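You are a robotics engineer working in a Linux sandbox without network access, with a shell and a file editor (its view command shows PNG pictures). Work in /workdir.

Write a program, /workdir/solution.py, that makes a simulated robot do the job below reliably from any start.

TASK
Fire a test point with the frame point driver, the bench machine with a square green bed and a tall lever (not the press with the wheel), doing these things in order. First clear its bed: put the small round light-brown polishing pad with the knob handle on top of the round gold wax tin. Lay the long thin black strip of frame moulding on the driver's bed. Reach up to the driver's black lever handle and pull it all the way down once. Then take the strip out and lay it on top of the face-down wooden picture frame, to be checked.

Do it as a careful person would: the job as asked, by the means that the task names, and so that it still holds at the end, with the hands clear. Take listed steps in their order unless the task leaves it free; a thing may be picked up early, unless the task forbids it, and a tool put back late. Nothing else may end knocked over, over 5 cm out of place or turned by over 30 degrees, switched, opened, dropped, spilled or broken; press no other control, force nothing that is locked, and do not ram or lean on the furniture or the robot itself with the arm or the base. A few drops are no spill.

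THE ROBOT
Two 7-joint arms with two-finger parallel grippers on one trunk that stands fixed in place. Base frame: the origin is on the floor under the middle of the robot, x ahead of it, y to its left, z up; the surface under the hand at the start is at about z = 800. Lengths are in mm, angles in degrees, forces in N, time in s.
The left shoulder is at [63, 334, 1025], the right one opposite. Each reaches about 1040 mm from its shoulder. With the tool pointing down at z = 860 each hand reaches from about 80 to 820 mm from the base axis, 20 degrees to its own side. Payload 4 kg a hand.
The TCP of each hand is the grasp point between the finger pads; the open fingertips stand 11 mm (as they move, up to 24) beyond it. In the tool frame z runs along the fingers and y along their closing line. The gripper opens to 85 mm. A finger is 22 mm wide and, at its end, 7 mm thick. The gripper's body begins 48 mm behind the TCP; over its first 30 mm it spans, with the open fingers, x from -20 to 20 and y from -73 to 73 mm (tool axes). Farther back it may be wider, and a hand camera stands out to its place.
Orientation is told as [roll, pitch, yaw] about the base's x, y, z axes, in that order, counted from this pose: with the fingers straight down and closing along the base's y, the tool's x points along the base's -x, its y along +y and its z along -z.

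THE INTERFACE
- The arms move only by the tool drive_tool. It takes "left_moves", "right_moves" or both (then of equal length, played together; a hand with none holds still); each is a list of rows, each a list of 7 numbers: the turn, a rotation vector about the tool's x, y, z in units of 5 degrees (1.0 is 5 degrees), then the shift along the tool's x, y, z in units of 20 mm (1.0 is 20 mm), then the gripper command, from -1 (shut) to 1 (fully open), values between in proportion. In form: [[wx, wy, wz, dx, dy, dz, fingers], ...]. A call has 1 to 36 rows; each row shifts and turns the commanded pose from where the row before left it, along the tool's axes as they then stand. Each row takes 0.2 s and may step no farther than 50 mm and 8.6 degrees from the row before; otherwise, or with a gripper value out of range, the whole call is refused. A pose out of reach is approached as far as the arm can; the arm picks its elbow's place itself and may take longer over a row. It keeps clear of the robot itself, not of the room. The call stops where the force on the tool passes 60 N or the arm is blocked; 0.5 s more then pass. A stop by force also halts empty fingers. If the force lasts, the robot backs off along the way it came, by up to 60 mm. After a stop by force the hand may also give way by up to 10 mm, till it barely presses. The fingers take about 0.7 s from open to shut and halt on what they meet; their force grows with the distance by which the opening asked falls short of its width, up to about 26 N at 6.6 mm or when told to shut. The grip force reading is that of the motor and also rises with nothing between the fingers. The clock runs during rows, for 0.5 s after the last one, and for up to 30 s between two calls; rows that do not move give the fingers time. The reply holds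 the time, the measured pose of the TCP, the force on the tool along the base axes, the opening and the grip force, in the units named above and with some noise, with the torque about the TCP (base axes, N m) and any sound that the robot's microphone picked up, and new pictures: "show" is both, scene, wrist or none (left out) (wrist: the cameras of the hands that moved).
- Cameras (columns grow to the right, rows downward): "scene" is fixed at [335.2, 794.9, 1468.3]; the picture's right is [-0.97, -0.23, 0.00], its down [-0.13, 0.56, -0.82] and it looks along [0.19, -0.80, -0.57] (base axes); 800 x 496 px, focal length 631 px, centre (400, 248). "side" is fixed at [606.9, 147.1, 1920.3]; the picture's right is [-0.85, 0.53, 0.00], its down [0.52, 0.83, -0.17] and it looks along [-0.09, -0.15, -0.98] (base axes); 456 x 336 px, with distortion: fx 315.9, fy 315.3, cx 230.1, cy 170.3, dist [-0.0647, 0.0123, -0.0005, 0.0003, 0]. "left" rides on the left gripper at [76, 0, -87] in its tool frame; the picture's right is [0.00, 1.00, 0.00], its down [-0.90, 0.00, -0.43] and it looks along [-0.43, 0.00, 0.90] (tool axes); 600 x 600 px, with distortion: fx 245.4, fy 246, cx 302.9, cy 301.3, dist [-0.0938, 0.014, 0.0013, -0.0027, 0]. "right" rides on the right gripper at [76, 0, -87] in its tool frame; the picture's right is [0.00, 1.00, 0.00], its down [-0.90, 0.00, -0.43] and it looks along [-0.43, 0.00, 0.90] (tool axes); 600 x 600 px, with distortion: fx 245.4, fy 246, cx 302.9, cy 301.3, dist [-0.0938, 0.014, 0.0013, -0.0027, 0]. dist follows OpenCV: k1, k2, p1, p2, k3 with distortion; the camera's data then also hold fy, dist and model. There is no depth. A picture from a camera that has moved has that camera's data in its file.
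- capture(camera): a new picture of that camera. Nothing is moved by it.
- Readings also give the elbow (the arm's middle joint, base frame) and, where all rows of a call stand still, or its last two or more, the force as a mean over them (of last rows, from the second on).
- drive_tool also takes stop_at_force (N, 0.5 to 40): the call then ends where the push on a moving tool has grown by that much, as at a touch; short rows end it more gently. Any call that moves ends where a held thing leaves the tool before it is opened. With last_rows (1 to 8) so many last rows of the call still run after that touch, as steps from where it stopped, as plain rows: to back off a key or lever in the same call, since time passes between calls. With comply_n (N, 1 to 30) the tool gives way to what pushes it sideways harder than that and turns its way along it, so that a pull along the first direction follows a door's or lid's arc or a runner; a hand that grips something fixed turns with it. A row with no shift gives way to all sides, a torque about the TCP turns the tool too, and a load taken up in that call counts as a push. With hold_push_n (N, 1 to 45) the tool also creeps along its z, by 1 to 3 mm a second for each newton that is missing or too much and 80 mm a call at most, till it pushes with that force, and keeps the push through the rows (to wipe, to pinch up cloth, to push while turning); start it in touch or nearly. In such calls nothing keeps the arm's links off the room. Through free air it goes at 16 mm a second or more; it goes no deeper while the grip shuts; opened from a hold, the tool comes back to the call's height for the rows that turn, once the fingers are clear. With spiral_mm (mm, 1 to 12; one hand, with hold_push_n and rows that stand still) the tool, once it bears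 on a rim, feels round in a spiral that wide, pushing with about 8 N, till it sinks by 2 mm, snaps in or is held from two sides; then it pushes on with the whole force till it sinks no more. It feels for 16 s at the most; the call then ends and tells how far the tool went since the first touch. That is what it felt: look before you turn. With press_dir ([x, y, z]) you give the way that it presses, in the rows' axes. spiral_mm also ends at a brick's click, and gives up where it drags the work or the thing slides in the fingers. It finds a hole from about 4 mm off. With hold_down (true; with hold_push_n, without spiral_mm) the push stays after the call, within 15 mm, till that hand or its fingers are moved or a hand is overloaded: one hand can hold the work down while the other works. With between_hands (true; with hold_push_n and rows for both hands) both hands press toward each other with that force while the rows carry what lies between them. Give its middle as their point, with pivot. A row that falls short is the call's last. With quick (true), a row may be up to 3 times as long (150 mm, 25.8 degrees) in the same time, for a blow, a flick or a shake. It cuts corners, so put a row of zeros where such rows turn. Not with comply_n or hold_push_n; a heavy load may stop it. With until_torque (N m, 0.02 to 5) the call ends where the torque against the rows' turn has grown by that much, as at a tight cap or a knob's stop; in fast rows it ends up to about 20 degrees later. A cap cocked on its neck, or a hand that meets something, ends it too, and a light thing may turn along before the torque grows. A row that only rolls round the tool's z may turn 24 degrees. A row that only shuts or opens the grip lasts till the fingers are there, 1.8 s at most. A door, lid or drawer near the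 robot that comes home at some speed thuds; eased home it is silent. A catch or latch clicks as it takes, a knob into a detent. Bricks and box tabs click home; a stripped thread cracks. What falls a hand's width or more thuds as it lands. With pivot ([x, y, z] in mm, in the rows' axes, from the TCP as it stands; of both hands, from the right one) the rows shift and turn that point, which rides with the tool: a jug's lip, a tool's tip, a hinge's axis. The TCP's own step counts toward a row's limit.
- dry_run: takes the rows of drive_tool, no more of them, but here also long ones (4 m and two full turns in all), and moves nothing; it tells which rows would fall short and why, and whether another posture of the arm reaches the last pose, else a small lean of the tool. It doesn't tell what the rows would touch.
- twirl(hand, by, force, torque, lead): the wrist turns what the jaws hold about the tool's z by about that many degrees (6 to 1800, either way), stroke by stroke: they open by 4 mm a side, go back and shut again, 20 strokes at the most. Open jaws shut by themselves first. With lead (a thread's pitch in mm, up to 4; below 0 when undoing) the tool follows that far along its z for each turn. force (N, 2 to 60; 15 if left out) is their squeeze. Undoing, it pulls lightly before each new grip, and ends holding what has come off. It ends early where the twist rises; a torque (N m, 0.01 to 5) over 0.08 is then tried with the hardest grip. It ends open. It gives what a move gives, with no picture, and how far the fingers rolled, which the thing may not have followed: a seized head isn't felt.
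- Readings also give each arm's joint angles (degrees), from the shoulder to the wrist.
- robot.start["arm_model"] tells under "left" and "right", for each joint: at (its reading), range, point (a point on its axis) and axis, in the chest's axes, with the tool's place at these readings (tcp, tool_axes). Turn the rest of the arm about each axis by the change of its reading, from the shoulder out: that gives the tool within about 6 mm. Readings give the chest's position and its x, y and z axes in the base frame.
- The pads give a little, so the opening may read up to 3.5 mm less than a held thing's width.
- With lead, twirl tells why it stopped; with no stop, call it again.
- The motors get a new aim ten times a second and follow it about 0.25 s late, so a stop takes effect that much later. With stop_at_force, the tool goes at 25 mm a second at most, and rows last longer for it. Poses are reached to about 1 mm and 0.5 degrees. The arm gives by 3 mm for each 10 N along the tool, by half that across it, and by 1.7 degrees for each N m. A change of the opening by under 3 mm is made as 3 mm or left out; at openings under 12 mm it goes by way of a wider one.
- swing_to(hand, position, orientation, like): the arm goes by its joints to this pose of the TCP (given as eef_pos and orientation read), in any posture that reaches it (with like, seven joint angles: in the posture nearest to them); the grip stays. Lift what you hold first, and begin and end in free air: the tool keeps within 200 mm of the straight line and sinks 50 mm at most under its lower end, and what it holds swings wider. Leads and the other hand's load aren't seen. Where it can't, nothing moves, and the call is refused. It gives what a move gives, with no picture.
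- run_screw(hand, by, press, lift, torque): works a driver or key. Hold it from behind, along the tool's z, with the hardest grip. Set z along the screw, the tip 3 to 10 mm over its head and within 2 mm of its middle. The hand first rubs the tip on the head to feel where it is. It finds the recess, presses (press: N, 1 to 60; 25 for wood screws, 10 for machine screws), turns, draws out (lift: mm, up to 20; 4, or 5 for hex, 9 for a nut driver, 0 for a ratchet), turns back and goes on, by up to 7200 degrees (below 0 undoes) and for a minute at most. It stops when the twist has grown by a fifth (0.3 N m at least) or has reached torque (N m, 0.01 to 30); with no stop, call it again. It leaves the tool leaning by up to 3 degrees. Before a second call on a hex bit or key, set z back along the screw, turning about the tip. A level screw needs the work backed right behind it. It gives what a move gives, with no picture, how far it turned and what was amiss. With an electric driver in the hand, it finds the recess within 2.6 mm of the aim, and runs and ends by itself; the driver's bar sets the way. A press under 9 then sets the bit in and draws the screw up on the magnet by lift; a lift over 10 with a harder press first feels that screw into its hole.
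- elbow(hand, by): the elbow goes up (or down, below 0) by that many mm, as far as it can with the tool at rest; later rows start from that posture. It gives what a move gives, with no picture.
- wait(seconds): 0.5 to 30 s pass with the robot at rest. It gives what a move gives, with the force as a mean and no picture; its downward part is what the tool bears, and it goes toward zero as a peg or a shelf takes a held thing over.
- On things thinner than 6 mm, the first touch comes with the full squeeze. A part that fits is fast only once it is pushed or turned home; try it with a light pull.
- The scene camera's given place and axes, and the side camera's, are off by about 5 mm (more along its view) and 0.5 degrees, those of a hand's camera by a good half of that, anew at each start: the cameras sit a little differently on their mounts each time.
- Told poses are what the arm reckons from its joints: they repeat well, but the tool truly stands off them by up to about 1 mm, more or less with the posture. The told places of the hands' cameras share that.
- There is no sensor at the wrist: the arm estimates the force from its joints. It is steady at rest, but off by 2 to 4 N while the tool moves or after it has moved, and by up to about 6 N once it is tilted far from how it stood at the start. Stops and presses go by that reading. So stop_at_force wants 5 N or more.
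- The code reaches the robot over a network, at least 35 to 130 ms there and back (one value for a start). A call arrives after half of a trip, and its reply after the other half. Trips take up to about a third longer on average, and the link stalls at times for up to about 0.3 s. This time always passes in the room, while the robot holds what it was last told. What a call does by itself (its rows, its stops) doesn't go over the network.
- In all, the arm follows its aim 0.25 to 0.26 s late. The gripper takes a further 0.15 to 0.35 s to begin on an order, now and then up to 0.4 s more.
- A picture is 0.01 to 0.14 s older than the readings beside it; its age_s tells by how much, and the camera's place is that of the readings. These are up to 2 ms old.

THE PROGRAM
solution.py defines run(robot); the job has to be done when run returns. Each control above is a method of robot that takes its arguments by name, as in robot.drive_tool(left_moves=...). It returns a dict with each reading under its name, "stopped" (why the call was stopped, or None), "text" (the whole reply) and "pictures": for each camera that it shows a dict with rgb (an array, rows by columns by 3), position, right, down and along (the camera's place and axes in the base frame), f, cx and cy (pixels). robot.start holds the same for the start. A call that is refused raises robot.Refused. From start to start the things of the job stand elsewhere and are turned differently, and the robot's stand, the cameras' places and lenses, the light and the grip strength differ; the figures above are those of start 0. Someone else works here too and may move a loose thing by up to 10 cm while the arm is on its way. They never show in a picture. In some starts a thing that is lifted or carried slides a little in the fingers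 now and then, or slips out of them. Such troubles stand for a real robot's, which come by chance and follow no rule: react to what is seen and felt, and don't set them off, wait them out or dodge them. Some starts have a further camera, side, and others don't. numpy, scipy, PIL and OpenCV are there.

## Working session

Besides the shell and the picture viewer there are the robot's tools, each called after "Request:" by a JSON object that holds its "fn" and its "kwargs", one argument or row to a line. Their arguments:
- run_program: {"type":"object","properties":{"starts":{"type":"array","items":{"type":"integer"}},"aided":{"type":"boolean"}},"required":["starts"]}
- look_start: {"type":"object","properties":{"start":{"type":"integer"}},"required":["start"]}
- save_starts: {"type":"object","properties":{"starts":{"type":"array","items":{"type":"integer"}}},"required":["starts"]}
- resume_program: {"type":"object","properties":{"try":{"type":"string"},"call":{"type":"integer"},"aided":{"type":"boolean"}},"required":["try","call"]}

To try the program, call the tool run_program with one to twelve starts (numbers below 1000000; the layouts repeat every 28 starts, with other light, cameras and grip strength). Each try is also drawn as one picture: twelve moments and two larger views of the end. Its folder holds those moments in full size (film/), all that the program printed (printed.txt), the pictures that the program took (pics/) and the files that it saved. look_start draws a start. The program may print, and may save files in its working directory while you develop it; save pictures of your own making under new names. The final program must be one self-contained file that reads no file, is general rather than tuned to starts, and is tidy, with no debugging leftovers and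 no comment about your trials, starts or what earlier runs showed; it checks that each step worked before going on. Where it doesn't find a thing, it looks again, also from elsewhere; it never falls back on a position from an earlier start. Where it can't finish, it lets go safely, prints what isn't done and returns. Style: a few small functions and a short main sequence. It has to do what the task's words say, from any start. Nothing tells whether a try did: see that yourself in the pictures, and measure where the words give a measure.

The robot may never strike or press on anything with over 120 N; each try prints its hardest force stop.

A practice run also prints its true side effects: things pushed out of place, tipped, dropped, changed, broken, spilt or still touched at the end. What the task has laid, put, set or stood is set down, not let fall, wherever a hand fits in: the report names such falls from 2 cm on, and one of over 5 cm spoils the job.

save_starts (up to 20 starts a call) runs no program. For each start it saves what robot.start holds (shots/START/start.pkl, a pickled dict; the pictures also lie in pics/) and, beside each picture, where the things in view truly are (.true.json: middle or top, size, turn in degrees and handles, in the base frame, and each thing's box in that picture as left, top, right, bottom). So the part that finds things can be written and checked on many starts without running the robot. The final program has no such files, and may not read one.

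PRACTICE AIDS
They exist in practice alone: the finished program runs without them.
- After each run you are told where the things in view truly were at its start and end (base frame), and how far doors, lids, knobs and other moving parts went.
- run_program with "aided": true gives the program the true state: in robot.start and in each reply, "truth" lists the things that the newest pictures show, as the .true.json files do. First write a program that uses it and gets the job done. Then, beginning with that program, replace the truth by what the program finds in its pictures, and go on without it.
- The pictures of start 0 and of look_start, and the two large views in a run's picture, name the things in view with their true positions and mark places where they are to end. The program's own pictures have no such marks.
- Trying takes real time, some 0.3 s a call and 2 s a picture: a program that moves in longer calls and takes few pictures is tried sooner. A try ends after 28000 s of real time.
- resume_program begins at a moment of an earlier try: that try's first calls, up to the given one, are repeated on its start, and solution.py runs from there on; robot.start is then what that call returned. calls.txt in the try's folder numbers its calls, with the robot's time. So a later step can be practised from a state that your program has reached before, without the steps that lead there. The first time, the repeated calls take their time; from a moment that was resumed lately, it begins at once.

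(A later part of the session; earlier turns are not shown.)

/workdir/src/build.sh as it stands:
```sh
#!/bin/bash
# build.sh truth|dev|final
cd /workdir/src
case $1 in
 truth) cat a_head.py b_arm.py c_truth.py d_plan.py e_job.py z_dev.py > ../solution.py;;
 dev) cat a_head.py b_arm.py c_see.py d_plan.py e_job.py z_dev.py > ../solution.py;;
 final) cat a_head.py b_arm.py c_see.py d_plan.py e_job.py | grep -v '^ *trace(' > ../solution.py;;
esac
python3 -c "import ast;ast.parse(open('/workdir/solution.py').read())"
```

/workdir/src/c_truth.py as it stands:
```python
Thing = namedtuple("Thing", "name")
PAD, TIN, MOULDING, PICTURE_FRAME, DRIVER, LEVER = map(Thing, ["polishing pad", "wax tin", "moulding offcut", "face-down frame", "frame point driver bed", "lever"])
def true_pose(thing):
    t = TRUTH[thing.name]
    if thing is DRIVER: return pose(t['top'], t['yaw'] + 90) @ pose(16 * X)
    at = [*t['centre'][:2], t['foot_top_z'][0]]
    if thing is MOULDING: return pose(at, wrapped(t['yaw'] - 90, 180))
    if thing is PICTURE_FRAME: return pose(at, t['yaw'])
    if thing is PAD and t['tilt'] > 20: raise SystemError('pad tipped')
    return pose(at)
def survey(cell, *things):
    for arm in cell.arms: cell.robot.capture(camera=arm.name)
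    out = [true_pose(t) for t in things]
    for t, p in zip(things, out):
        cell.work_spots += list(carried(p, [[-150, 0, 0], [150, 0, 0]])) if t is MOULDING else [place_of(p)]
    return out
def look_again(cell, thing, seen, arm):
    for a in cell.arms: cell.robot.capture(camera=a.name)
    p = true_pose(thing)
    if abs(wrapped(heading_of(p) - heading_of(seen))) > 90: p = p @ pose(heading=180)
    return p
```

Request:
{"fn": "run_program", "kwargs": {
  "starts": [149,150,151,153,159,160,163,167],
  "aided": true
}}

```text
start 149: the program ran to its end; ended at 332 s after 122 calls; force stops 0; side effects: none; picture: runs/033_start149/film.png
truly, at the start (base frame, mm): polishing pad middle [410.0, -250.0, 847.0], turned 90.0 degrees; wax tin middle [780.0, -200.0, 808.0], turned 90.0 degrees; moulding offcut middle [598.0, 211.0, 808.0], turned 90.0 degrees; frame point driver bed top [469.0, -220.0, 822.0], turned -90.0 degrees; frame point driver lever middle [525.0, -220.0, 1050.0], turned to -0.0 degrees (shut 0.0, open 62.0); face-down frame middle [400.0, 50.0, 808.0], turned -88.0 degrees; warped book middle [420.0, 330.0, 815.0], turned -90.0 degrees; bag sealer arm middle [474.0, 588.0, 959.0], turned to -0.0 degrees (shut 0.0, open 28.0); bag sealer power switch middle [400.0, 542.0, 870.0], turned to -7.0 degrees (shut -7.0, open 7.0); warped book middle [640.0, 330.0, 815.0], turned -86.0 degrees; bag sealer middle [480.0, 630.0, 847.0], turned -90.0 degrees
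truly, at the end (base frame, mm): polishing pad middle [785.0, -201.0, 838.0], turned 122.0 degrees; wax tin middle [780.0, -200.0, 808.0], turned 90.0 degrees; moulding offcut middle [400.0, 49.0, 824.0], turned -32.0 degrees; frame point driver bed top [469.0, -220.0, 822.0], turned -90.0 degrees; frame point driver lever middle [525.0, -220.0, 1050.0], turned to -0.0 degrees (shut 0.0, open 62.0); face-down frame middle [400.0, 50.0, 808.0], turned -88.0 degrees
truly, parts that move: frame point driver lever turns from 0 (shut) to 62 (open) degrees: -0 at the start, -0 to 62 on the way, -0 at the end; bag sealer arm turns from 0 (shut) to 28 (open) degrees: -0 at the start, -0 to -0 on the way, -0 at the end; bag sealer power switch turns from -7 (shut) to 7 (open) degrees: -7 at the start, -7 to -7 on the way, -7 at the end; frame point driver ram slides from 0 (shut) to 30 (open) mm: -0 at the start, -0 to 14.3 on the way, -0 at the end; book press wheel turns from 0 (shut) to 1800 (open) degrees: 0 at the start, 0 to 0 on the way, 0 at the end; book press platen slides from 0 (shut) to 60 (open) mm: -0 at the start, -0 to -0 on the way, -0 at the end
load strip: the strip has moved
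Done: the point is fired, the pad is on the tin and the strip lies on the frame.

start 150: the program ran to its end; ended at 287 s after 112 calls; force stops 0; side effects: none; picture: runs/033_start150/film.png
truly, at the start (base frame, mm): polishing pad middle [410.0, -250.0, 847.0], turned 90.0 degrees; wax tin middle [780.0, -200.0, 808.0], turned 90.0 degrees; moulding offcut middle [598.0, 211.0, 808.0], turned 90.0 degrees; frame point driver bed top [469.0, -220.0, 822.0], turned -90.0 degrees; frame point driver lever middle [525.0, -220.0, 1050.0], turned to -0.0 degrees (shut 0.0, open 62.0); face-down frame middle [400.0, 50.0, 808.0], turned -88.0 degrees
truly, at the end (base frame, mm): polishing pad middle [779.0, -200.0, 838.0], turned 113.0 degrees; wax tin middle [780.0, -200.0, 808.0], turned 90.0 degrees; moulding offcut middle [398.0, 51.0, 824.0], turned -34.0 degrees; frame point driver bed top [469.0, -220.0, 822.0], turned -90.0 degrees; frame point driver lever middle [525.0, -220.0, 1050.0], turned to -0.0 degrees (shut 0.0, open 62.0); face-down frame middle [400.0, 50.0, 808.0], turned -88.0 degrees
truly, parts that move: frame point driver lever turns from 0 (shut) to 62 (open) degrees: -0 at the start, -0 to 62 on the way, -0 at the end; bag sealer arm turns from 0 (shut) to 28 (open) degrees: -0 at the start, -0 to -0 on the way, -0 at the end; frame point driver ram slides from 0 (shut) to 30 (open) mm: -0 at the start, -0 to 14.3 on the way, -0 at the end; book press wheel turns from 0 (shut) to 1800 (open) degrees: 0 at the start, 0 to 0 on the way, 0 at the end; book press platen slides from 0 (shut) to 60 (open) mm: -0 at the start, -0 to -0 on the way, -0 at the end; bag sealer power switch turns from -7 (shut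) to 7 (open) degrees: -7 at the start, -7 to -7 on the way, -7 at the end
Done: the point is fired, the pad is on the tin and the strip lies on the frame.

start 151: the program ran to its end; ended at 287 s after 111 calls; force stops 0; side effects: none; picture: runs/033_start151/film.png
truly, at the start (base frame, mm): polishing pad middle [410.0, -250.0, 847.0], turned 90.0 degrees; wax tin middle [780.0, -200.0, 808.0], turned 90.0 degrees; moulding offcut middle [598.0, 211.0, 808.0], turned 90.0 degrees; frame point driver bed top [469.0, -220.0, 822.0], turned -90.0 degrees; frame point driver lever middle [525.0, -220.0, 1050.0], turned to -0.0 degrees (shut 0.0, open 62.0); face-down frame middle [400.0, 50.0, 808.0], turned -88.0 degrees; warped book middle [420.0, 330.0, 815.0], turned -90.0 degrees; bag sealer arm middle [474.0, 588.0, 959.0], turned to -0.0 degrees (shut 0.0, open 28.0); bag sealer power switch middle [400.0, 542.0, 870.0], turned to -7.0 degrees (shut -7.0, open 7.0); warped book middle [640.0, 330.0, 815.0], turned -86.0 degrees; bag sealer middle [480.0, 630.0, 847.0], turned -90.0 degrees
truly, at the end (base frame, mm): polishing pad middle [782.0, -196.0, 838.0], turned 116.0 degrees; wax tin middle [780.0, -200.0, 808.0], turned 90.0 degrees; moulding offcut middle [402.0, 55.0, 824.0], turned -35.0 degrees; frame point driver bed top [469.0, -220.0, 822.0], turned -90.0 degrees; frame point driver lever middle [525.0, -220.0, 1050.0], turned to -0.0 degrees (shut 0.0, open 62.0); face-down frame middle [400.0, 50.0, 808.0], turned -88.0 degrees
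truly, parts that move: frame point driver lever turns from 0 (shut) to 62 (open) degrees: -0 at the start, -0 to 62 on the way, -0 at the end; bag sealer arm turns from 0 (shut) to 28 (open) degrees: -0 at the start, -0 to -0 on the way, -0 at the end; bag sealer power switch turns from -7 (shut) to 7 (open) degrees: -7 at the start, -7 to -7 on the way, -7 at the end; frame point driver ram slides from 0 (shut) to 30 (open) mm: -0 at the start, -0 to 14.3 on the way, -0 at the end; book press wheel turns from 0 (shut) to 1800 (open) degrees: 0 at the start, 0 to 0 on the way, 0 at the end; book press platen slides from 0 (shut) to 60 (open) mm: -0 at the start, -0 to -0 on the way, -0 at the end
Done: the point is fired, the pad is on the tin and the strip lies on the frame.

start 153: the program ran to its end; ended at 387 s after 137 calls; force stops 0; side effects: none; picture: runs/033_start153/film.png
truly, at the start (base frame, mm): polishing pad middle [360.0, -250.0, 847.0], turned 90.0 degrees; wax tin middle [730.0, -200.0, 808.0], turned 90.0 degrees; moulding offcut middle [548.0, 211.0, 808.0], turned 90.0 degrees; frame point driver bed top [419.0, -220.0, 822.0], turned -90.0 degrees; frame point driver lever middle [475.0, -220.0, 1050.0], turned to -0.0 degrees (shut 0.0, open 62.0); face-down frame middle [350.0, 50.0, 808.0], turned -88.0 degrees; bag sealer arm middle [424.0, 588.0, 959.0], turned to -0.0 degrees (shut 0.0, open 28.0); warped book middle [370.0, 330.0, 815.0], turned -90.0 degrees; bag sealer power switch middle [350.0, 542.0, 870.0], turned to -7.0 degrees (shut -7.0, open 7.0); warped book middle [590.0, 330.0, 815.0], turned -86.0 degrees; bag sealer middle [430.0, 630.0, 847.0], turned -90.0 degrees; frame point driver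 ram middle [482.0, -220.0, 863.0], slid to -0.0 (shut 0.0, open 30.0)
truly, at the end (base frame, mm): polishing pad middle [732.0, -199.0, 838.0], turned 95.0 degrees; wax tin middle [730.0, -200.0, 808.0], turned 90.0 degrees; moulding offcut middle [350.0, 49.0, 824.0], turned -38.0 degrees; frame point driver bed top [419.0, -220.0, 822.0], turned -90.0 degrees; frame point driver lever middle [475.0, -220.0, 1050.0], turned to -0.0 degrees (shut 0.0, open 62.0); face-down frame middle [350.0, 50.0, 808.0], turned -88.0 degrees; book press wheel middle [410.0, -607.0, 1024.0], turned to 0.0 degrees (shut 0.0, open 1800.0); frame point driver ram middle [482.0, -220.0, 863.0], slid to -0.0 (shut 0.0, open 30.0)
truly, parts that move: frame point driver lever turns from 0 (shut) to 62 (open) degrees: -0 at the start, -0 to 62 on the way, -0 at the end; bag sealer arm turns from 0 (shut) to 28 (open) degrees: -0 at the start, -0 to -0 on the way, -0 at the end; bag sealer power switch turns from -7 (shut) to 7 (open) degrees: -7 at the start, -7 to -7 on the way, -7 at the end; frame point driver ram slides from 0 (shut) to 30 (open) mm: -0 at the start, -0 to 14.3 on the way, -0 at the end; book press wheel turns from 0 (shut) to 1800 (open) degrees: 0 at the start, 0 to 0 on the way, 0 at the end; book press platen slides from 0 (shut) to 60 (open) mm: -0 at the start, -0 to -0 on the way, -0 at the end
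load strip: the strip slipped out of the fingers
load strip: the strip has moved
Done: the point is fired, the pad is on the tin and the strip lies on the frame.

start 159: the program ran to its end; ended at 284 s after 112 calls; force stops 0; side effects: none; picture: runs/033_start159/film.png
truly, at the start (base frame, mm): polishing pad middle [410.0, -200.0, 847.0], turned 90.0 degrees; wax tin middle [780.0, -150.0, 808.0], turned 90.0 degrees; moulding offcut middle [598.0, 261.0, 808.0], turned 90.0 degrees; frame point driver bed top [469.0, -170.0, 822.0], turned -90.0 degrees; frame point driver lever middle [525.0, -170.0, 1050.0], turned to -0.0 degrees (shut 0.0, open 62.0); face-down frame middle [400.0, 100.0, 808.0], turned -88.0 degrees; frame point driver ram middle [532.0, -170.0, 863.0], slid to -0.0 (shut 0.0, open 30.0)
truly, at the end (base frame, mm): polishing pad middle [785.0, -154.0, 838.0], turned 121.0 degrees; wax tin middle [780.0, -150.0, 808.0], turned 90.0 degrees; moulding offcut middle [403.0, 105.0, 824.0], turned -34.0 degrees; frame point driver bed top [469.0, -170.0, 822.0], turned -90.0 degrees; frame point driver lever middle [525.0, -170.0, 1050.0], turned to -0.0 degrees (shut 0.0, open 62.0); face-down frame middle [400.0, 100.0, 808.0], turned -88.0 degrees; book press wheel middle [460.0, -557.0, 1024.0], turned to 0.0 degrees (shut 0.0, open 1800.0)
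truly, parts that move: frame point driver lever turns from 0 (shut) to 62 (open) degrees: -0 at the start, -0 to 62 on the way, -0 at the end; frame point driver ram slides from 0 (shut) to 30 (open) mm: -0 at the start, -0 to 14.3 on the way, -0 at the end; book press wheel turns from 0 (shut) to 1800 (open) degrees: 0 at the start, 0 to 0 on the way, 0 at the end; book press platen slides from 0 (shut) to 60 (open) mm: -0 at the start, -0 to -0 on the way, -0 at the end; bag sealer arm turns from 0 (shut) to 28 (open) degrees: -0 at the start, -0 to -0 on the way, -0 at the end; bag sealer power switch turns from -7 (shut) to 7 (open) degrees: -7 at the start, -7 to -7 on the way, -7 at the end
Done: the point is fired, the pad is on the tin and the strip lies on the frame.

start 160: the program ran to its end; ended at 285 s after 112 calls; force stops 0; side effects: none; picture: runs/033_start160/film.png
truly, at the start (base frame, mm): polishing pad middle [410.0, -250.0, 847.0], turned 90.0 degrees; wax tin middle [780.0, -200.0, 808.0], turned 90.0 degrees; moulding offcut middle [598.0, 211.0, 808.0], turned 90.0 degrees; frame point driver bed top [469.0, -220.0, 822.0], turned -90.0 degrees; frame point driver lever middle [525.0, -220.0, 1050.0], turned to -0.0 degrees (shut 0.0, open 62.0); face-down frame middle [400.0, 50.0, 808.0], turned -88.0 degrees; warped book middle [420.0, 330.0, 815.0], turned -90.0 degrees; bag sealer arm middle [474.0, 588.0, 959.0], turned to -0.0 degrees (shut 0.0, open 28.0); bag sealer power switch middle [400.0, 542.0, 870.0], turned to -7.0 degrees (shut -7.0, open 7.0); warped book middle [640.0, 330.0, 815.0], turned -86.0 degrees; bag sealer middle [480.0, 630.0, 847.0], turned -90.0 degrees
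truly, at the end (base frame, mm): polishing pad middle [783.0, -201.0, 838.0], turned 119.0 degrees; wax tin middle [780.0, -200.0, 808.0], turned 90.0 degrees; moulding offcut middle [400.0, 51.0, 824.0], turned -36.0 degrees; frame point driver bed top [469.0, -220.0, 822.0], turned -90.0 degrees; frame point driver lever middle [525.0, -220.0, 1050.0], turned to -0.0 degrees (shut 0.0, open 62.0); face-down frame middle [400.0, 50.0, 808.0], turned -88.0 degrees
truly, parts that move: frame point driver lever turns from 0 (shut) to 62 (open) degrees: -0 at the start, -0 to 62 on the way, -0 at the end; bag sealer arm turns from 0 (shut) to 28 (open) degrees: -0 at the start, -0 to -0 on the way, -0 at the end; bag sealer power switch turns from -7 (shut) to 7 (open) degrees: -7 at the start, -7 to -7 on the way, -7 at the end; frame point driver ram slides from 0 (shut) to 30 (open) mm: -0 at the start, -0 to 14.3 on the way, -0 at the end; book press wheel turns from 0 (shut) to 1800 (open) degrees: 0 at the start, 0 to 0 on the way, 0 at the end; book press platen slides from 0 (shut) to 60 (open) mm: -0 at the start, -0 to -0 on the way, -0 at the end
Done: the point is fired, the pad is on the tin and the strip lies on the frame.

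start 163: the program ran to its end; ended at 324 s after 113 calls; force stops 0; side effects: none; picture: runs/033_start163/film.png
truly, at the start (base frame, mm): polishing pad middle [510.0, -300.0, 847.0], turned 90.0 degrees; wax tin middle [880.0, -250.0, 808.0], turned 90.0 degrees; moulding offcut middle [698.0, 161.0, 808.0], turned 90.0 degrees; frame point driver bed top [569.0, -270.0, 822.0], turned -90.0 degrees; frame point driver lever middle [625.0, -270.0, 1050.0], turned to -0.0 degrees (shut 0.0, open 62.0); face-down frame middle [500.0, 0.0, 808.0], turned -88.0 degrees; bag sealer arm middle [574.0, 538.0, 959.0], turned to -0.0 degrees (shut 0.0, open 28.0); bag sealer power switch middle [500.0, 492.0, 870.0], turned to -7.0 degrees (shut -7.0, open 7.0); warped book middle [520.0, 280.0, 815.0], turned -90.0 degrees; bag sealer middle [580.0, 580.0, 847.0], turned -90.0 degrees; warped book middle [740.0, 280.0, 815.0], turned -86.0 degrees
truly, at the end (base frame, mm): polishing pad middle [882.0, -250.0, 838.0], turned 137.0 degrees; wax tin middle [880.0, -250.0, 808.0], turned 90.0 degrees; moulding offcut middle [499.0, -1.0, 824.0], turned -37.0 degrees; frame point driver bed top [569.0, -270.0, 822.0], turned -90.0 degrees; frame point driver lever middle [625.0, -270.0, 1050.0], turned to -0.0 degrees (shut 0.0, open 62.0); face-down frame middle [500.0, 0.0, 808.0], turned -88.0 degrees
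truly, parts that move: frame point driver lever turns from 0 (shut) to 62 (open) degrees: -0 at the start, -0 to 62 on the way, -0 at the end; bag sealer arm turns from 0 (shut) to 28 (open) degrees: -0 at the start, -0 to -0 on the way, -0 at the end; bag sealer power switch turns from -7 (shut) to 7 (open) degrees: -7 at the start, -7 to -7 on the way, -7 at the end; frame point driver ram slides from 0 (shut) to 30 (open) mm: -0 at the start, -0 to 14.3 on the way, -0 at the end; book press wheel turns from 0 (shut) to 1800 (open) degrees: 0 at the start, 0 to 0 on the way, 0 at the end; book press platen slides from 0 (shut) to 60 (open) mm: -0 at the start, -0 to -0 on the way, -0 at the end
Done: the point is fired, the pad is on the tin and the strip lies on the frame.

start 167: the program ran to its end; ended at 289 s after 112 calls; force stops 0; side effects: none; picture: runs/033_start167/film.png
truly, at the start (base frame, mm): polishing pad middle [410.0, -350.0, 847.0], turned 90.0 degrees; wax tin middle [780.0, -300.0, 808.0], turned 90.0 degrees; moulding offcut middle [598.0, 111.0, 808.0], turned 90.0 degrees; frame point driver bed top [469.0, -320.0, 822.0], turned -90.0 degrees; frame point driver lever middle [525.0, -320.0, 1050.0], turned to -0.0 degrees (shut 0.0, open 62.0); face-down frame middle [400.0, -50.0, 808.0], turned -88.0 degrees; bag sealer arm middle [474.0, 488.0, 959.0], turned to -0.0 degrees (shut 0.0, open 28.0); bag sealer power switch middle [400.0, 442.0, 870.0], turned to -7.0 degrees (shut -7.0, open 7.0); warped book middle [420.0, 230.0, 815.0], turned -90.0 degrees; bag sealer middle [480.0, 530.0, 847.0], turned -90.0 degrees; warped book middle [640.0, 230.0, 815.0], turned -86.0 degrees
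truly, at the end (base frame, mm): polishing pad middle [780.0, -301.0, 838.0], turned 126.0 degrees; wax tin middle [780.0, -300.0, 808.0], turned 90.0 degrees; moulding offcut middle [401.0, -49.0, 824.0], turned -36.0 degrees; frame point driver bed top [469.0, -320.0, 822.0], turned -90.0 degrees; frame point driver lever middle [525.0, -320.0, 1050.0], turned to -0.0 degrees (shut 0.0, open 62.0); face-down frame middle [400.0, -50.0, 808.0], turned -88.0 degrees; bag sealer arm middle [474.0, 488.0, 959.0], turned to -0.0 degrees (shut 0.0, open 28.0); bag sealer power switch middle [400.0, 442.0, 870.0], turned to -7.0 degrees (shut -7.0, open 7.0)
truly, parts that move: frame point driver lever turns from 0 (shut) to 62 (open) degrees: -0 at the start, -0 to 62 on the way, -0 at the end; bag sealer arm turns from 0 (shut) to 28 (open) degrees: -0 at the start, -0 to -0 on the way, -0 at the end; bag sealer power switch turns from -7 (shut) to 7 (open) degrees: -7 at the start, -7 to -7 on the way, -7 at the end; frame point driver ram slides from 0 (shut) to 30 (open) mm: -0 at the start, -0 to 14.3 on the way, -0 at the end; book press wheel turns from 0 (shut) to 1800 (open) degrees: 0 at the start, 0 to 0 on the way, 0 at the end; book press platen slides from 0 (shut) to 60 (open) mm: -0 at the start, -0 to -0 on the way, -0 at the end
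Done: the point is fired, the pad is on the tin and the strip lies on the frame.
```

```bash
cd /workdir && src/build.sh final && awk 'length>120{print "long line " FNR}' solution.py; grep -nc "trace\|open(\|pickle\|truth\|RESUME" solution.py; grep -n -i "#.*\(trial\|start [0-9]\|run [0-9]\|earlier\)" solution.py; tail -22 solution.py
```

```text
0
    except (Trouble, cell.robot.Refused) as trouble:
        print(f"{step.__name__.replace('_', ' ')}: {trouble}")
        return False


def attempt(cell, step, tries=12):
    for _ in range(tries):
        if succeeds(cell, step):
            return True
        if not any(succeeds(cell, make_safe) for _ in range(4)):
            break
    return False


def run(robot):
    cell = Cell(robot)
    steps = [get_ready, clear_bed, load_strip, pull_lever, unload_strip, check_pad]
    for done, step in enumerate(steps):
        if not attempt(cell, step):
            print("Not done:", ", ".join(left.__name__.replace("_", " ") for left in steps[done:]))
            return
    print("Done: the point is fired, the pad is on the tin and the strip lies on the frame.")
```

Request:
{"fn": "run_program", "kwargs": {
  "starts": [224,225,226,227,229,232,239,243,247,249,250,251]
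}}

```text
start 224: the program ran to its end; ended at 320 s after 121 calls; force stops 0; side effects: none; picture: runs/034_start224/film.png
truly, at the start (base frame, mm): polishing pad middle [460.0, -150.0, 847.0], turned 90.0 degrees; wax tin middle [830.0, -100.0, 808.0], turned 90.0 degrees; moulding offcut middle [648.0, 311.0, 808.0], turned 90.0 degrees; frame point driver bed top [519.0, -120.0, 822.0], turned -90.0 degrees; frame point driver lever middle [575.0, -120.0, 1050.0], turned to -0.0 degrees (shut 0.0, open 62.0); face-down frame middle [450.0, 150.0, 808.0], turned -88.0 degrees; book press wheel middle [510.0, -507.0, 1024.0], turned to 0.0 degrees (shut 0.0, open 1800.0)
truly, at the end (base frame, mm): polishing pad middle [831.0, -99.0, 838.0], turned 144.0 degrees; wax tin middle [830.0, -100.0, 808.0], turned 90.0 degrees; moulding offcut middle [450.0, 150.0, 824.0], turned -33.0 degrees; frame point driver bed top [519.0, -120.0, 822.0], turned -90.0 degrees; frame point driver lever middle [575.0, -120.0, 1050.0], turned to -0.0 degrees (shut 0.0, open 62.0); face-down frame middle [450.0, 150.0, 808.0], turned -88.0 degrees; book press wheel middle [510.0, -507.0, 1024.0], turned to 0.0 degrees (shut 0.0, open 1800.0)
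truly, parts that move: frame point driver lever turns from 0 (shut) to 62 (open) degrees: -0 at the start, -0 to 62 on the way, -0 at the end; book press wheel turns from 0 (shut) to 1800 (open) degrees: 0 at the start, 0 to 0 on the way, 0 at the end; frame point driver ram slides from 0 (shut) to 30 (open) mm: -0 at the start, -0 to 14.3 on the way, -0 at the end; book press platen slides from 0 (shut) to 60 (open) mm: -0 at the start, -0 to -0 on the way, -0 at the end; bag sealer arm turns from 0 (shut) to 28 (open) degrees: -0 at the start, -0 to -0 on the way, -0 at the end; bag sealer power switch turns from -7 (shut) to 7 (open) degrees: -7 at the start, -7 to -7 on the way, -7 at the end
load strip: the strip has moved
Done: the point is fired, the pad is on the tin and the strip lies on the frame.

start 225: the program ran to its end; ended at 288 s after 113 calls; force stops 0; side effects: none; picture: runs/034_start225/film.png
truly, at the start (base frame, mm): polishing pad middle [460.0, -200.0, 847.0], turned 90.0 degrees; wax tin middle [830.0, -150.0, 808.0], turned 90.0 degrees; moulding offcut middle [648.0, 261.0, 808.0], turned 90.0 degrees; frame point driver bed top [519.0, -170.0, 822.0], turned -90.0 degrees; frame point driver lever middle [575.0, -170.0, 1050.0], turned to -0.0 degrees (shut 0.0, open 62.0); face-down frame middle [450.0, 100.0, 808.0], turned -88.0 degrees
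truly, at the end (base frame, mm): polishing pad middle [831.0, -151.0, 838.0], turned 140.0 degrees; wax tin middle [830.0, -150.0, 808.0], turned 90.0 degrees; moulding offcut middle [450.0, 100.0, 824.0], turned -34.0 degrees; frame point driver bed top [519.0, -170.0, 822.0], turned -90.0 degrees; frame point driver lever middle [575.0, -170.0, 1050.0], turned to -0.0 degrees (shut 0.0, open 62.0); face-down frame middle [450.0, 100.0, 808.0], turned -88.0 degrees; book press wheel middle [510.0, -557.0, 1024.0], turned to 0.0 degrees (shut 0.0, open 1800.0)
truly, parts that move: frame point driver lever turns from 0 (shut) to 62 (open) degrees: -0 at the start, -0 to 62 on the way, -0 at the end; book press wheel turns from 0 (shut) to 1800 (open) degrees: 0 at the start, 0 to 0 on the way, 0 at the end; frame point driver ram slides from 0 (shut) to 30 (open) mm: -0 at the start, -0 to 14.3 on the way, -0 at the end; book press platen slides from 0 (shut) to 60 (open) mm: -0 at the start, -0 to -0 on the way, -0 at the end; bag sealer arm turns from 0 (shut) to 28 (open) degrees: -0 at the start, -0 to -0 on the way, -0 at the end; bag sealer power switch turns from -7 (shut) to 7 (open) degrees: -7 at the start, -7 to -7 on the way, -7 at the end
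Done: the point is fired, the pad is on the tin and the strip lies on the frame.

start 226: the program ran to its end; ended at 308 s after 113 calls; force stops 0; side effects: none; picture: runs/034_start226/film.png
truly, at the start (base frame, mm): polishing pad middle [460.0, -150.0, 847.0], turned 90.0 degrees; wax tin middle [830.0, -100.0, 808.0], turned 90.0 degrees; moulding offcut middle [648.0, 311.0, 808.0], turned 90.0 degrees; frame point driver bed top [519.0, -120.0, 822.0], turned -90.0 degrees; frame point driver lever middle [575.0, -120.0, 1050.0], turned to -0.0 degrees (shut 0.0, open 62.0); face-down frame middle [450.0, 150.0, 808.0], turned -88.0 degrees
truly, at the end (base frame, mm): polishing pad middle [832.0, -102.0, 838.0], turned 107.0 degrees; wax tin middle [830.0, -100.0, 808.0], turned 90.0 degrees; moulding offcut middle [451.0, 149.0, 824.0], turned -37.0 degrees; frame point driver bed top [519.0, -120.0, 822.0], turned -90.0 degrees; frame point driver lever middle [575.0, -120.0, 1050.0], turned to -0.0 degrees (shut 0.0, open 62.0); face-down frame middle [450.0, 150.0, 808.0], turned -88.0 degrees; book press wheel middle [510.0, -507.0, 1024.0], turned to 0.0 degrees (shut 0.0, open 1800.0)
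truly, parts that move: frame point driver lever turns from 0 (shut) to 62 (open) degrees: -0 at the start, -0 to 62 on the way, -0 at the end; book press wheel turns from 0 (shut) to 1800 (open) degrees: 0 at the start, 0 to 0 on the way, 0 at the end; frame point driver ram slides from 0 (shut) to 30 (open) mm: -0 at the start, -0 to 14.3 on the way, -0 at the end; book press platen slides from 0 (shut) to 60 (open) mm: -0 at the start, -0 to -0 on the way, -0 at the end; bag sealer arm turns from 0 (shut) to 28 (open) degrees: -0 at the start, -0 to -0 on the way, -0 at the end; bag sealer power switch turns from -7 (shut) to 7 (open) degrees: -7 at the start, -7 to -7 on the way, -7 at the end
Done: the point is fired, the pad is on the tin and the strip lies on the frame.

start 227: the program ran to its end; ended at 317 s after 127 calls; force stops 0; side effects: none; picture: runs/034_start227/film.png
truly, at the start (base frame, mm): polishing pad middle [410.0, -250.0, 847.0], turned 90.0 degrees; wax tin middle [780.0, -200.0, 808.0], turned 90.0 degrees; moulding offcut middle [598.0, 211.0, 808.0], turned 90.0 degrees; frame point driver bed top [469.0, -220.0, 822.0], turned -90.0 degrees; frame point driver lever middle [525.0, -220.0, 1050.0], turned to -0.0 degrees (shut 0.0, open 62.0); face-down frame middle [400.0, 50.0, 808.0], turned -88.0 degrees
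truly, at the end (base frame, mm): polishing pad middle [781.0, -196.0, 838.0], turned 124.0 degrees; wax tin middle [780.0, -200.0, 808.0], turned 90.0 degrees; moulding offcut middle [397.0, 51.0, 824.0], turned -32.0 degrees; frame point driver bed top [469.0, -220.0, 822.0], turned -90.0 degrees; frame point driver lever middle [525.0, -220.0, 1050.0], turned to -0.0 degrees (shut 0.0, open 62.0); face-down frame middle [400.0, 50.0, 808.0], turned -88.0 degrees
truly, parts that move: frame point driver lever turns from 0 (shut) to 62 (open) degrees: -0 at the start, -0 to 62 on the way, -0 at the end; bag sealer arm turns from 0 (shut) to 28 (open) degrees: -0 at the start, -0 to -0 on the way, -0 at the end; frame point driver ram slides from 0 (shut) to 30 (open) mm: -0 at the start, -0 to 14.3 on the way, -0 at the end; book press wheel turns from 0 (shut) to 1800 (open) degrees: 0 at the start, 0 to 0 on the way, 0 at the end; book press platen slides from 0 (shut) to 60 (open) mm: -0 at the start, -0 to -0 on the way, -0 at the end; bag sealer power switch turns from -7 (shut) to 7 (open) degrees: -7 at the start, -7 to -7 on the way, -7 at the end
clear bed: the polishing pad slipped out of the fingers
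Done: the point is fired, the pad is on the tin and the strip lies on the frame.

start 229: the program ran to its end; ended at 318 s after 113 calls; force stops 0; side effects: none; picture: runs/034_start229/film.png
truly, at the start (base frame, mm): polishing pad middle [510.0, -300.0, 847.0], turned 90.0 degrees; wax tin middle [880.0, -250.0, 808.0], turned 90.0 degrees; moulding offcut middle [698.0, 161.0, 808.0], turned 90.0 degrees; frame point driver bed top [569.0, -270.0, 822.0], turned -90.0 degrees; frame point driver lever middle [625.0, -270.0, 1050.0], turned to -0.0 degrees (shut 0.0, open 62.0); face-down frame middle [500.0, 0.0, 808.0], turned -88.0 degrees; bag sealer power switch middle [500.0, 492.0, 870.0], turned to -7.0 degrees (shut -7.0, open 7.0); bag sealer arm middle [574.0, 538.0, 959.0], turned to -0.0 degrees (shut 0.0, open 28.0); warped book middle [520.0, 280.0, 815.0], turned -90.0 degrees; bag sealer middle [580.0, 580.0, 847.0], turned -90.0 degrees
truly, at the end (base frame, mm): polishing pad middle [881.0, -244.0, 838.0], turned 119.0 degrees; wax tin middle [880.0, -250.0, 808.0], turned 90.0 degrees; moulding offcut middle [497.0, -1.0, 824.0], turned -35.0 degrees; frame point driver bed top [569.0, -270.0, 822.0], turned -90.0 degrees; frame point driver lever middle [625.0, -270.0, 1050.0], turned to -0.0 degrees (shut 0.0, open 62.0); face-down frame middle [500.0, 0.0, 808.0], turned -88.0 degrees
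truly, parts that move: frame point driver lever turns from 0 (shut) to 62 (open) degrees: -0 at the start, -0 to 62 on the way, -0 at the end; bag sealer power switch turns from -7 (shut) to 7 (open) degrees: -7 at the start, -7 to -7 on the way, -7 at the end; bag sealer arm turns from 0 (shut) to 28 (open) degrees: -0 at the start, -0 to -0 on the way, -0 at the end; frame point driver ram slides from 0 (shut) to 30 (open) mm: -0 at the start, -0 to 14.3 on the way, -0 at the end; book press wheel turns from 0 (shut) to 1800 (open) degrees: 0 at the start, 0 to 0 on the way, 0 at the end; book press platen slides from 0 (shut) to 60 (open) mm: -0 at the start, -0 to -0 on the way, -0 at the end
Done: the point is fired, the pad is on the tin and the strip lies on the frame.

start 232: the program ran to its end; ended at 497 s after 90 calls; force stops 0; side effects: none; picture: runs/034_start232/film.png
truly, at the start (base frame, mm): polishing pad middle [360.0, -250.0, 847.0], turned 90.0 degrees; wax tin middle [730.0, -200.0, 808.0], turned 90.0 degrees; moulding offcut middle [548.0, 211.0, 808.0], turned 90.0 degrees; frame point driver bed top [419.0, -220.0, 822.0], turned -90.0 degrees; frame point driver lever middle [475.0, -220.0, 1050.0], turned to -0.0 degrees (shut 0.0, open 62.0); face-down frame middle [350.0, 50.0, 808.0], turned -88.0 degrees; bag sealer arm middle [424.0, 588.0, 959.0], turned to -0.0 degrees (shut 0.0, open 28.0); warped book middle [370.0, 330.0, 815.0], turned -90.0 degrees; bag sealer power switch middle [350.0, 542.0, 870.0], turned to -7.0 degrees (shut -7.0, open 7.0); warped book middle [590.0, 330.0, 815.0], turned -86.0 degrees; bag sealer middle [430.0, 630.0, 847.0], turned -90.0 degrees; frame point driver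 ram middle [482.0, -220.0, 863.0], slid to -0.0 (shut 0.0, open 30.0)
truly, at the end (base frame, mm): polishing pad middle [733.0, -199.0, 838.0], turned 99.0 degrees; wax tin middle [730.0, -200.0, 808.0], turned 90.0 degrees; moulding offcut middle [454.0, 37.0, 827.0], turned 20.0 degrees; frame point driver bed top [419.0, -220.0, 822.0], turned -90.0 degrees; frame point driver lever middle [475.0, -220.0, 1050.0], turned to -0.0 degrees (shut 0.0, open 62.0); face-down frame middle [350.0, 50.0, 808.0], turned -88.0 degrees; book press wheel middle [410.0, -607.0, 1024.0], turned to 0.0 degrees (shut 0.0, open 1800.0); frame point driver ram middle [482.0, -220.0, 863.0], slid to -0.0 (shut 0.0, open 30.0)
truly, parts that move: frame point driver lever turns from 0 (shut) to 62 (open) degrees: -0 at the start, -0 to -0 on the way, -0 at the end; bag sealer arm turns from 0 (shut) to 28 (open) degrees: -0 at the start, -0 to -0 on the way, -0 at the end; bag sealer power switch turns from -7 (shut) to 7 (open) degrees: -7 at the start, -7 to -7 on the way, -7 at the end; frame point driver ram slides from 0 (shut) to 30 (open) mm: -0 at the start, -0 to -0 on the way, -0 at the end; book press wheel turns from 0 (shut) to 1800 (open) degrees: 0 at the start, 0 to 0 on the way, 0 at the end; book press platen slides from 0 (shut) to 60 (open) mm: -0 at the start, -0 to -0 on the way, -0 at the end
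clear bed: the polishing pad has moved
load strip: the strip met something on its way
load strip: no clear way was found
load strip: no clear way was found
load strip: no clear way was found
load strip: no clear way was found
load strip: no clear way was found
load strip: no clear way was found
load strip: no clear way was found
load strip: no clear way was found
load strip: no clear way was found
load strip: no clear way was found
load strip: no clear way was found
Not done: load strip, pull lever, unload strip, check pad

start 239: the program ran to its end; ended at 290 s after 113 calls; force stops 0; side effects: none; picture: runs/034_start239/film.png
truly, at the start (base frame, mm): polishing pad middle [510.0, -350.0, 847.0], turned 90.0 degrees; wax tin middle [880.0, -300.0, 808.0], turned 90.0 degrees; moulding offcut middle [698.0, 111.0, 808.0], turned 90.0 degrees; frame point driver bed top [569.0, -320.0, 822.0], turned -90.0 degrees; frame point driver lever middle [625.0, -320.0, 1050.0], turned to -0.0 degrees (shut 0.0, open 62.0); face-down frame middle [500.0, -50.0, 808.0], turned -88.0 degrees; bag sealer arm middle [574.0, 488.0, 959.0], turned to -0.0 degrees (shut 0.0, open 28.0); bag sealer power switch middle [500.0, 442.0, 870.0], turned to -7.0 degrees (shut -7.0, open 7.0); warped book middle [520.0, 230.0, 815.0], turned -90.0 degrees; bag sealer middle [580.0, 530.0, 847.0], turned -90.0 degrees
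truly, at the end (base frame, mm): polishing pad middle [881.0, -299.0, 838.0], turned 136.0 degrees; wax tin middle [880.0, -300.0, 808.0], turned 90.0 degrees; moulding offcut middle [500.0, -51.0, 824.0], turned 51.0 degrees; frame point driver bed top [569.0, -320.0, 822.0], turned -90.0 degrees; frame point driver lever middle [625.0, -320.0, 1050.0], turned to -0.0 degrees (shut 0.0, open 62.0); face-down frame middle [500.0, -50.0, 808.0], turned -88.0 degrees
truly, parts that move: frame point driver lever turns from 0 (shut) to 62 (open) degrees: -0 at the start, -0 to 62 on the way, -0 at the end; bag sealer arm turns from 0 (shut) to 28 (open) degrees: -0 at the start, -0 to -0 on the way, -0 at the end; bag sealer power switch turns from -7 (shut) to 7 (open) degrees: -7 at the start, -7 to -7 on the way, -7 at the end; frame point driver ram slides from 0 (shut) to 30 (open) mm: -0 at the start, -0 to 14.3 on the way, -0 at the end; book press wheel turns from 0 (shut) to 1800 (open) degrees: 0 at the start, 0 to 0 on the way, 0 at the end; book press platen slides from 0 (shut) to 60 (open) mm: -0 at the start, -0 to -0 on the way, -0 at the end
Done: the point is fired, the pad is on the tin and the strip lies on the frame.

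start 243: the program ran to its end; ended at 284 s after 111 calls; force stops 0; side effects: none; picture: runs/034_start243/film.png
truly, at the start (base frame, mm): polishing pad middle [410.0, -200.0, 847.0], turned 90.0 degrees; wax tin middle [780.0, -150.0, 808.0], turned 90.0 degrees; moulding offcut middle [598.0, 261.0, 808.0], turned 90.0 degrees; frame point driver bed top [469.0, -170.0, 822.0], turned -90.0 degrees; frame point driver lever middle [525.0, -170.0, 1050.0], turned to -0.0 degrees (shut 0.0, open 62.0); face-down frame middle [400.0, 100.0, 808.0], turned -88.0 degrees; frame point driver ram middle [532.0, -170.0, 863.0], slid to -0.0 (shut 0.0, open 30.0)
truly, at the end (base frame, mm): polishing pad middle [782.0, -149.0, 838.0], turned 103.0 degrees; wax tin middle [780.0, -150.0, 808.0], turned 90.0 degrees; moulding offcut middle [398.0, 100.0, 824.0], turned -35.0 degrees; frame point driver bed top [469.0, -170.0, 822.0], turned -90.0 degrees; frame point driver lever middle [525.0, -170.0, 1050.0], turned to -0.0 degrees (shut 0.0, open 62.0); face-down frame middle [400.0, 100.0, 808.0], turned -88.0 degrees; book press wheel middle [460.0, -557.0, 1024.0], turned to 0.0 degrees (shut 0.0, open 1800.0)
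truly, parts that move: frame point driver lever turns from 0 (shut) to 62 (open) degrees: -0 at the start, -0 to 62 on the way, -0 at the end; frame point driver ram slides from 0 (shut) to 30 (open) mm: -0 at the start, -0 to 14.3 on the way, -0 at the end; book press wheel turns from 0 (shut) to 1800 (open) degrees: 0 at the start, 0 to 0 on the way, 0 at the end; book press platen slides from 0 (shut) to 60 (open) mm: -0 at the start, -0 to -0 on the way, -0 at the end; bag sealer arm turns from 0 (shut) to 28 (open) degrees: -0 at the start, -0 to -0 on the way, -0 at the end; bag sealer power switch turns from -7 (shut) to 7 (open) degrees: -7 at the start, -7 to -7 on the way, -7 at the end
Done: the point is fired, the pad is on the tin and the strip lies on the frame.

start 247: the program ran to its end; ended at 301 s after 113 calls; force stops 0; side effects: none; picture: runs/034_start247/film.png
truly, at the start (base frame, mm): polishing pad middle [510.0, -300.0, 847.0], turned 90.0 degrees; wax tin middle [880.0, -250.0, 808.0], turned 90.0 degrees; moulding offcut middle [698.0, 161.0, 808.0], turned 90.0 degrees; frame point driver bed top [569.0, -270.0, 822.0], turned -90.0 degrees; frame point driver lever middle [625.0, -270.0, 1050.0], turned to -0.0 degrees (shut 0.0, open 62.0); face-down frame middle [500.0, 0.0, 808.0], turned -88.0 degrees
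truly, at the end (base frame, mm): polishing pad middle [887.0, -249.0, 838.0], turned 103.0 degrees; wax tin middle [880.0, -250.0, 808.0], turned 90.0 degrees; moulding offcut middle [505.0, 1.0, 824.0], turned -32.0 degrees; frame point driver bed top [569.0, -270.0, 822.0], turned -90.0 degrees; frame point driver lever middle [625.0, -270.0, 1050.0], turned to -0.0 degrees (shut 0.0, open 62.0); face-down frame middle [500.0, 0.0, 808.0], turned -88.0 degrees
truly, parts that move: frame point driver lever turns from 0 (shut) to 62 (open) degrees: -0 at the start, -0 to 62 on the way, -0 at the end; bag sealer arm turns from 0 (shut) to 28 (open) degrees: -0 at the start, -0 to -0 on the way, -0 at the end; bag sealer power switch turns from -7 (shut) to 7 (open) degrees: -7 at the start, -7 to -7 on the way, -7 at the end; frame point driver ram slides from 0 (shut) to 30 (open) mm: -0 at the start, -0 to 14.3 on the way, -0 at the end; book press wheel turns from 0 (shut) to 1800 (open) degrees: 0 at the start, 0 to 0 on the way, 0 at the end; book press platen slides from 0 (shut) to 60 (open) mm: -0 at the start, -0 to -0 on the way, -0 at the end
Done: the point is fired, the pad is on the tin and the strip lies on the frame.

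start 249: the program ran to its end; ended at 332 s after 129 calls; force stops 0; side effects: none; picture: runs/034_start249/film.png
truly, at the start (base frame, mm): polishing pad middle [460.0, -250.0, 847.0], turned 90.0 degrees; wax tin middle [830.0, -200.0, 808.0], turned 90.0 degrees; moulding offcut middle [648.0, 211.0, 808.0], turned 90.0 degrees; frame point driver bed top [519.0, -220.0, 822.0], turned -90.0 degrees; frame point driver lever middle [575.0, -220.0, 1050.0], turned to -0.0 degrees (shut 0.0, open 62.0); face-down frame middle [450.0, 50.0, 808.0], turned -88.0 degrees; bag sealer arm middle [524.0, 588.0, 959.0], turned to -0.0 degrees (shut 0.0, open 28.0); warped book middle [470.0, 330.0, 815.0], turned -90.0 degrees; bag sealer power switch middle [450.0, 542.0, 870.0], turned to -7.0 degrees (shut -7.0, open 7.0); warped book middle [690.0, 330.0, 815.0], turned -86.0 degrees; bag sealer middle [530.0, 630.0, 847.0], turned -90.0 degrees
truly, at the end (base frame, mm): polishing pad middle [835.0, -199.0, 838.0], turned 105.0 degrees; wax tin middle [830.0, -200.0, 808.0], turned 90.0 degrees; moulding offcut middle [448.0, 53.0, 824.0], turned -33.0 degrees; frame point driver bed top [519.0, -220.0, 822.0], turned -90.0 degrees; frame point driver lever middle [575.0, -220.0, 1050.0], turned to -0.0 degrees (shut 0.0, open 62.0); face-down frame middle [450.0, 50.0, 808.0], turned -88.0 degrees
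truly, parts that move: frame point driver lever turns from 0 (shut) to 62 (open) degrees: -0 at the start, -0 to 62 on the way, -0 at the end; bag sealer arm turns from 0 (shut) to 28 (open) degrees: -0 at the start, -0 to -0 on the way, -0 at the end; bag sealer power switch turns from -7 (shut) to 7 (open) degrees: -7 at the start, -7 to -7 on the way, -7 at the end; frame point driver ram slides from 0 (shut) to 30 (open) mm: -0 at the start, -0 to 14.3 on the way, -0 at the end; book press wheel turns from 0 (shut) to 1800 (open) degrees: 0 at the start, 0 to 0 on the way, 0 at the end; book press platen slides from 0 (shut) to 60 (open) mm: -0 at the start, -0 to -0 on the way, -0 at the end
unload strip: the strip slipped out of the fingers
Done: the point is fired, the pad is on the tin and the strip lies on the frame.

start 250: the program ran to its end; ended at 288 s after 112 calls; force stops 0; side effects: none; picture: runs/034_start250/film.png
truly, at the start (base frame, mm): polishing pad middle [410.0, -300.0, 847.0], turned 90.0 degrees; wax tin middle [780.0, -250.0, 808.0], turned 90.0 degrees; moulding offcut middle [598.0, 161.0, 808.0], turned 90.0 degrees; frame point driver bed top [469.0, -270.0, 822.0], turned -90.0 degrees; frame point driver lever middle [525.0, -270.0, 1050.0], turned to -0.0 degrees (shut 0.0, open 62.0); face-down frame middle [400.0, 0.0, 808.0], turned -88.0 degrees; bag sealer arm middle [474.0, 538.0, 959.0], turned to -0.0 degrees (shut 0.0, open 28.0); bag sealer power switch middle [400.0, 492.0, 870.0], turned to -7.0 degrees (shut -7.0, open 7.0); warped book middle [420.0, 280.0, 815.0], turned -90.0 degrees; bag sealer middle [480.0, 580.0, 847.0], turned -90.0 degrees; warped book middle [640.0, 280.0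, 815.0], turned -86.0 degrees
truly, at the end (base frame, mm): polishing pad middle [783.0, -251.0, 838.0], turned 109.0 degrees; wax tin middle [780.0, -250.0, 808.0], turned 90.0 degrees; moulding offcut middle [401.0, 1.0, 824.0], turned -34.0 degrees; frame point driver bed top [469.0, -270.0, 822.0], turned -90.0 degrees; frame point driver lever middle [525.0, -270.0, 1050.0], turned to -0.0 degrees (shut 0.0, open 62.0); face-down frame middle [400.0, 0.0, 808.0], turned -88.0 degrees
truly, parts that move: frame point driver lever turns from 0 (shut) to 62 (open) degrees: -0 at the start, -0 to 62 on the way, -0 at the end; bag sealer arm turns from 0 (shut) to 28 (open) degrees: -0 at the start, -0 to -0 on the way, -0 at the end; bag sealer power switch turns from -7 (shut) to 7 (open) degrees: -7 at the start, -7 to -7 on the way, -7 at the end; frame point driver ram slides from 0 (shut) to 30 (open) mm: -0 at the start, -0 to 14.3 on the way, -0 at the end; book press wheel turns from 0 (shut) to 1800 (open) degrees: 0 at the start, 0 to 0 on the way, 0 at the end; book press platen slides from 0 (shut) to 60 (open) mm: -0 at the start, -0 to -0 on the way, -0 at the end
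Done: the point is fired, the pad is on the tin and the strip lies on the frame.

start 251: the program ran to its end; ended at 342 s after 122 calls; force stops 0; side effects: none; picture: runs/034_start251/film.png
truly, at the start (base frame, mm): polishing pad middle [410.0, -350.0, 847.0], turned 90.0 degrees; wax tin middle [780.0, -300.0, 808.0], turned 90.0 degrees; moulding offcut middle [598.0, 111.0, 808.0], turned 90.0 degrees; frame point driver bed top [469.0, -320.0, 822.0], turned -90.0 degrees; frame point driver lever middle [525.0, -320.0, 1050.0], turned to -0.0 degrees (shut 0.0, open 62.0); face-down frame middle [400.0, -50.0, 808.0], turned -88.0 degrees; bag sealer arm middle [474.0, 488.0, 959.0], turned to -0.0 degrees (shut 0.0, open 28.0); bag sealer power switch middle [400.0, 442.0, 870.0], turned to -7.0 degrees (shut -7.0, open 7.0); warped book middle [420.0, 230.0, 815.0], turned -90.0 degrees; bag sealer middle [480.0, 530.0, 847.0], turned -90.0 degrees; warped book middle [640.0, 230.0, 815.0], turned -86.0 degrees
truly, at the end (base frame, mm): polishing pad middle [782.0, -298.0, 838.0], turned 85.0 degrees; wax tin middle [780.0, -300.0, 808.0], turned 90.0 degrees; moulding offcut middle [398.0, -51.0, 824.0], turned -36.0 degrees; frame point driver bed top [469.0, -320.0, 822.0], turned -90.0 degrees; frame point driver lever middle [525.0, -320.0, 1050.0], turned to -0.0 degrees (shut 0.0, open 62.0); face-down frame middle [400.0, -50.0, 808.0], turned -88.0 degrees; bag sealer arm middle [474.0, 488.0, 959.0], turned to -0.0 degrees (shut 0.0, open 28.0)
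truly, parts that move: frame point driver lever turns from 0 (shut) to 62 (open) degrees: -0 at the start, -0 to 62 on the way, -0 at the end; bag sealer arm turns from 0 (shut) to 28 (open) degrees: -0 at the start, -0 to -0 on the way, -0 at the end; bag sealer power switch turns from -7 (shut) to 7 (open) degrees: -7 at the start, -7 to -7 on the way, -7 at the end; frame point driver ram slides from 0 (shut) to 30 (open) mm: -0 at the start, -0 to 14.3 on the way, -0 at the end; book press wheel turns from 0 (shut) to 1800 (open) degrees: 0 at the start, 0 to 0 on the way, 0 at the end; book press platen slides from 0 (shut) to 60 (open) mm: -0 at the start, -0 to -0 on the way, -0 at the end
clear bed: the polishing pad has moved
Done: the point is fired, the pad is on the tin and the strip lies on the frame.
```

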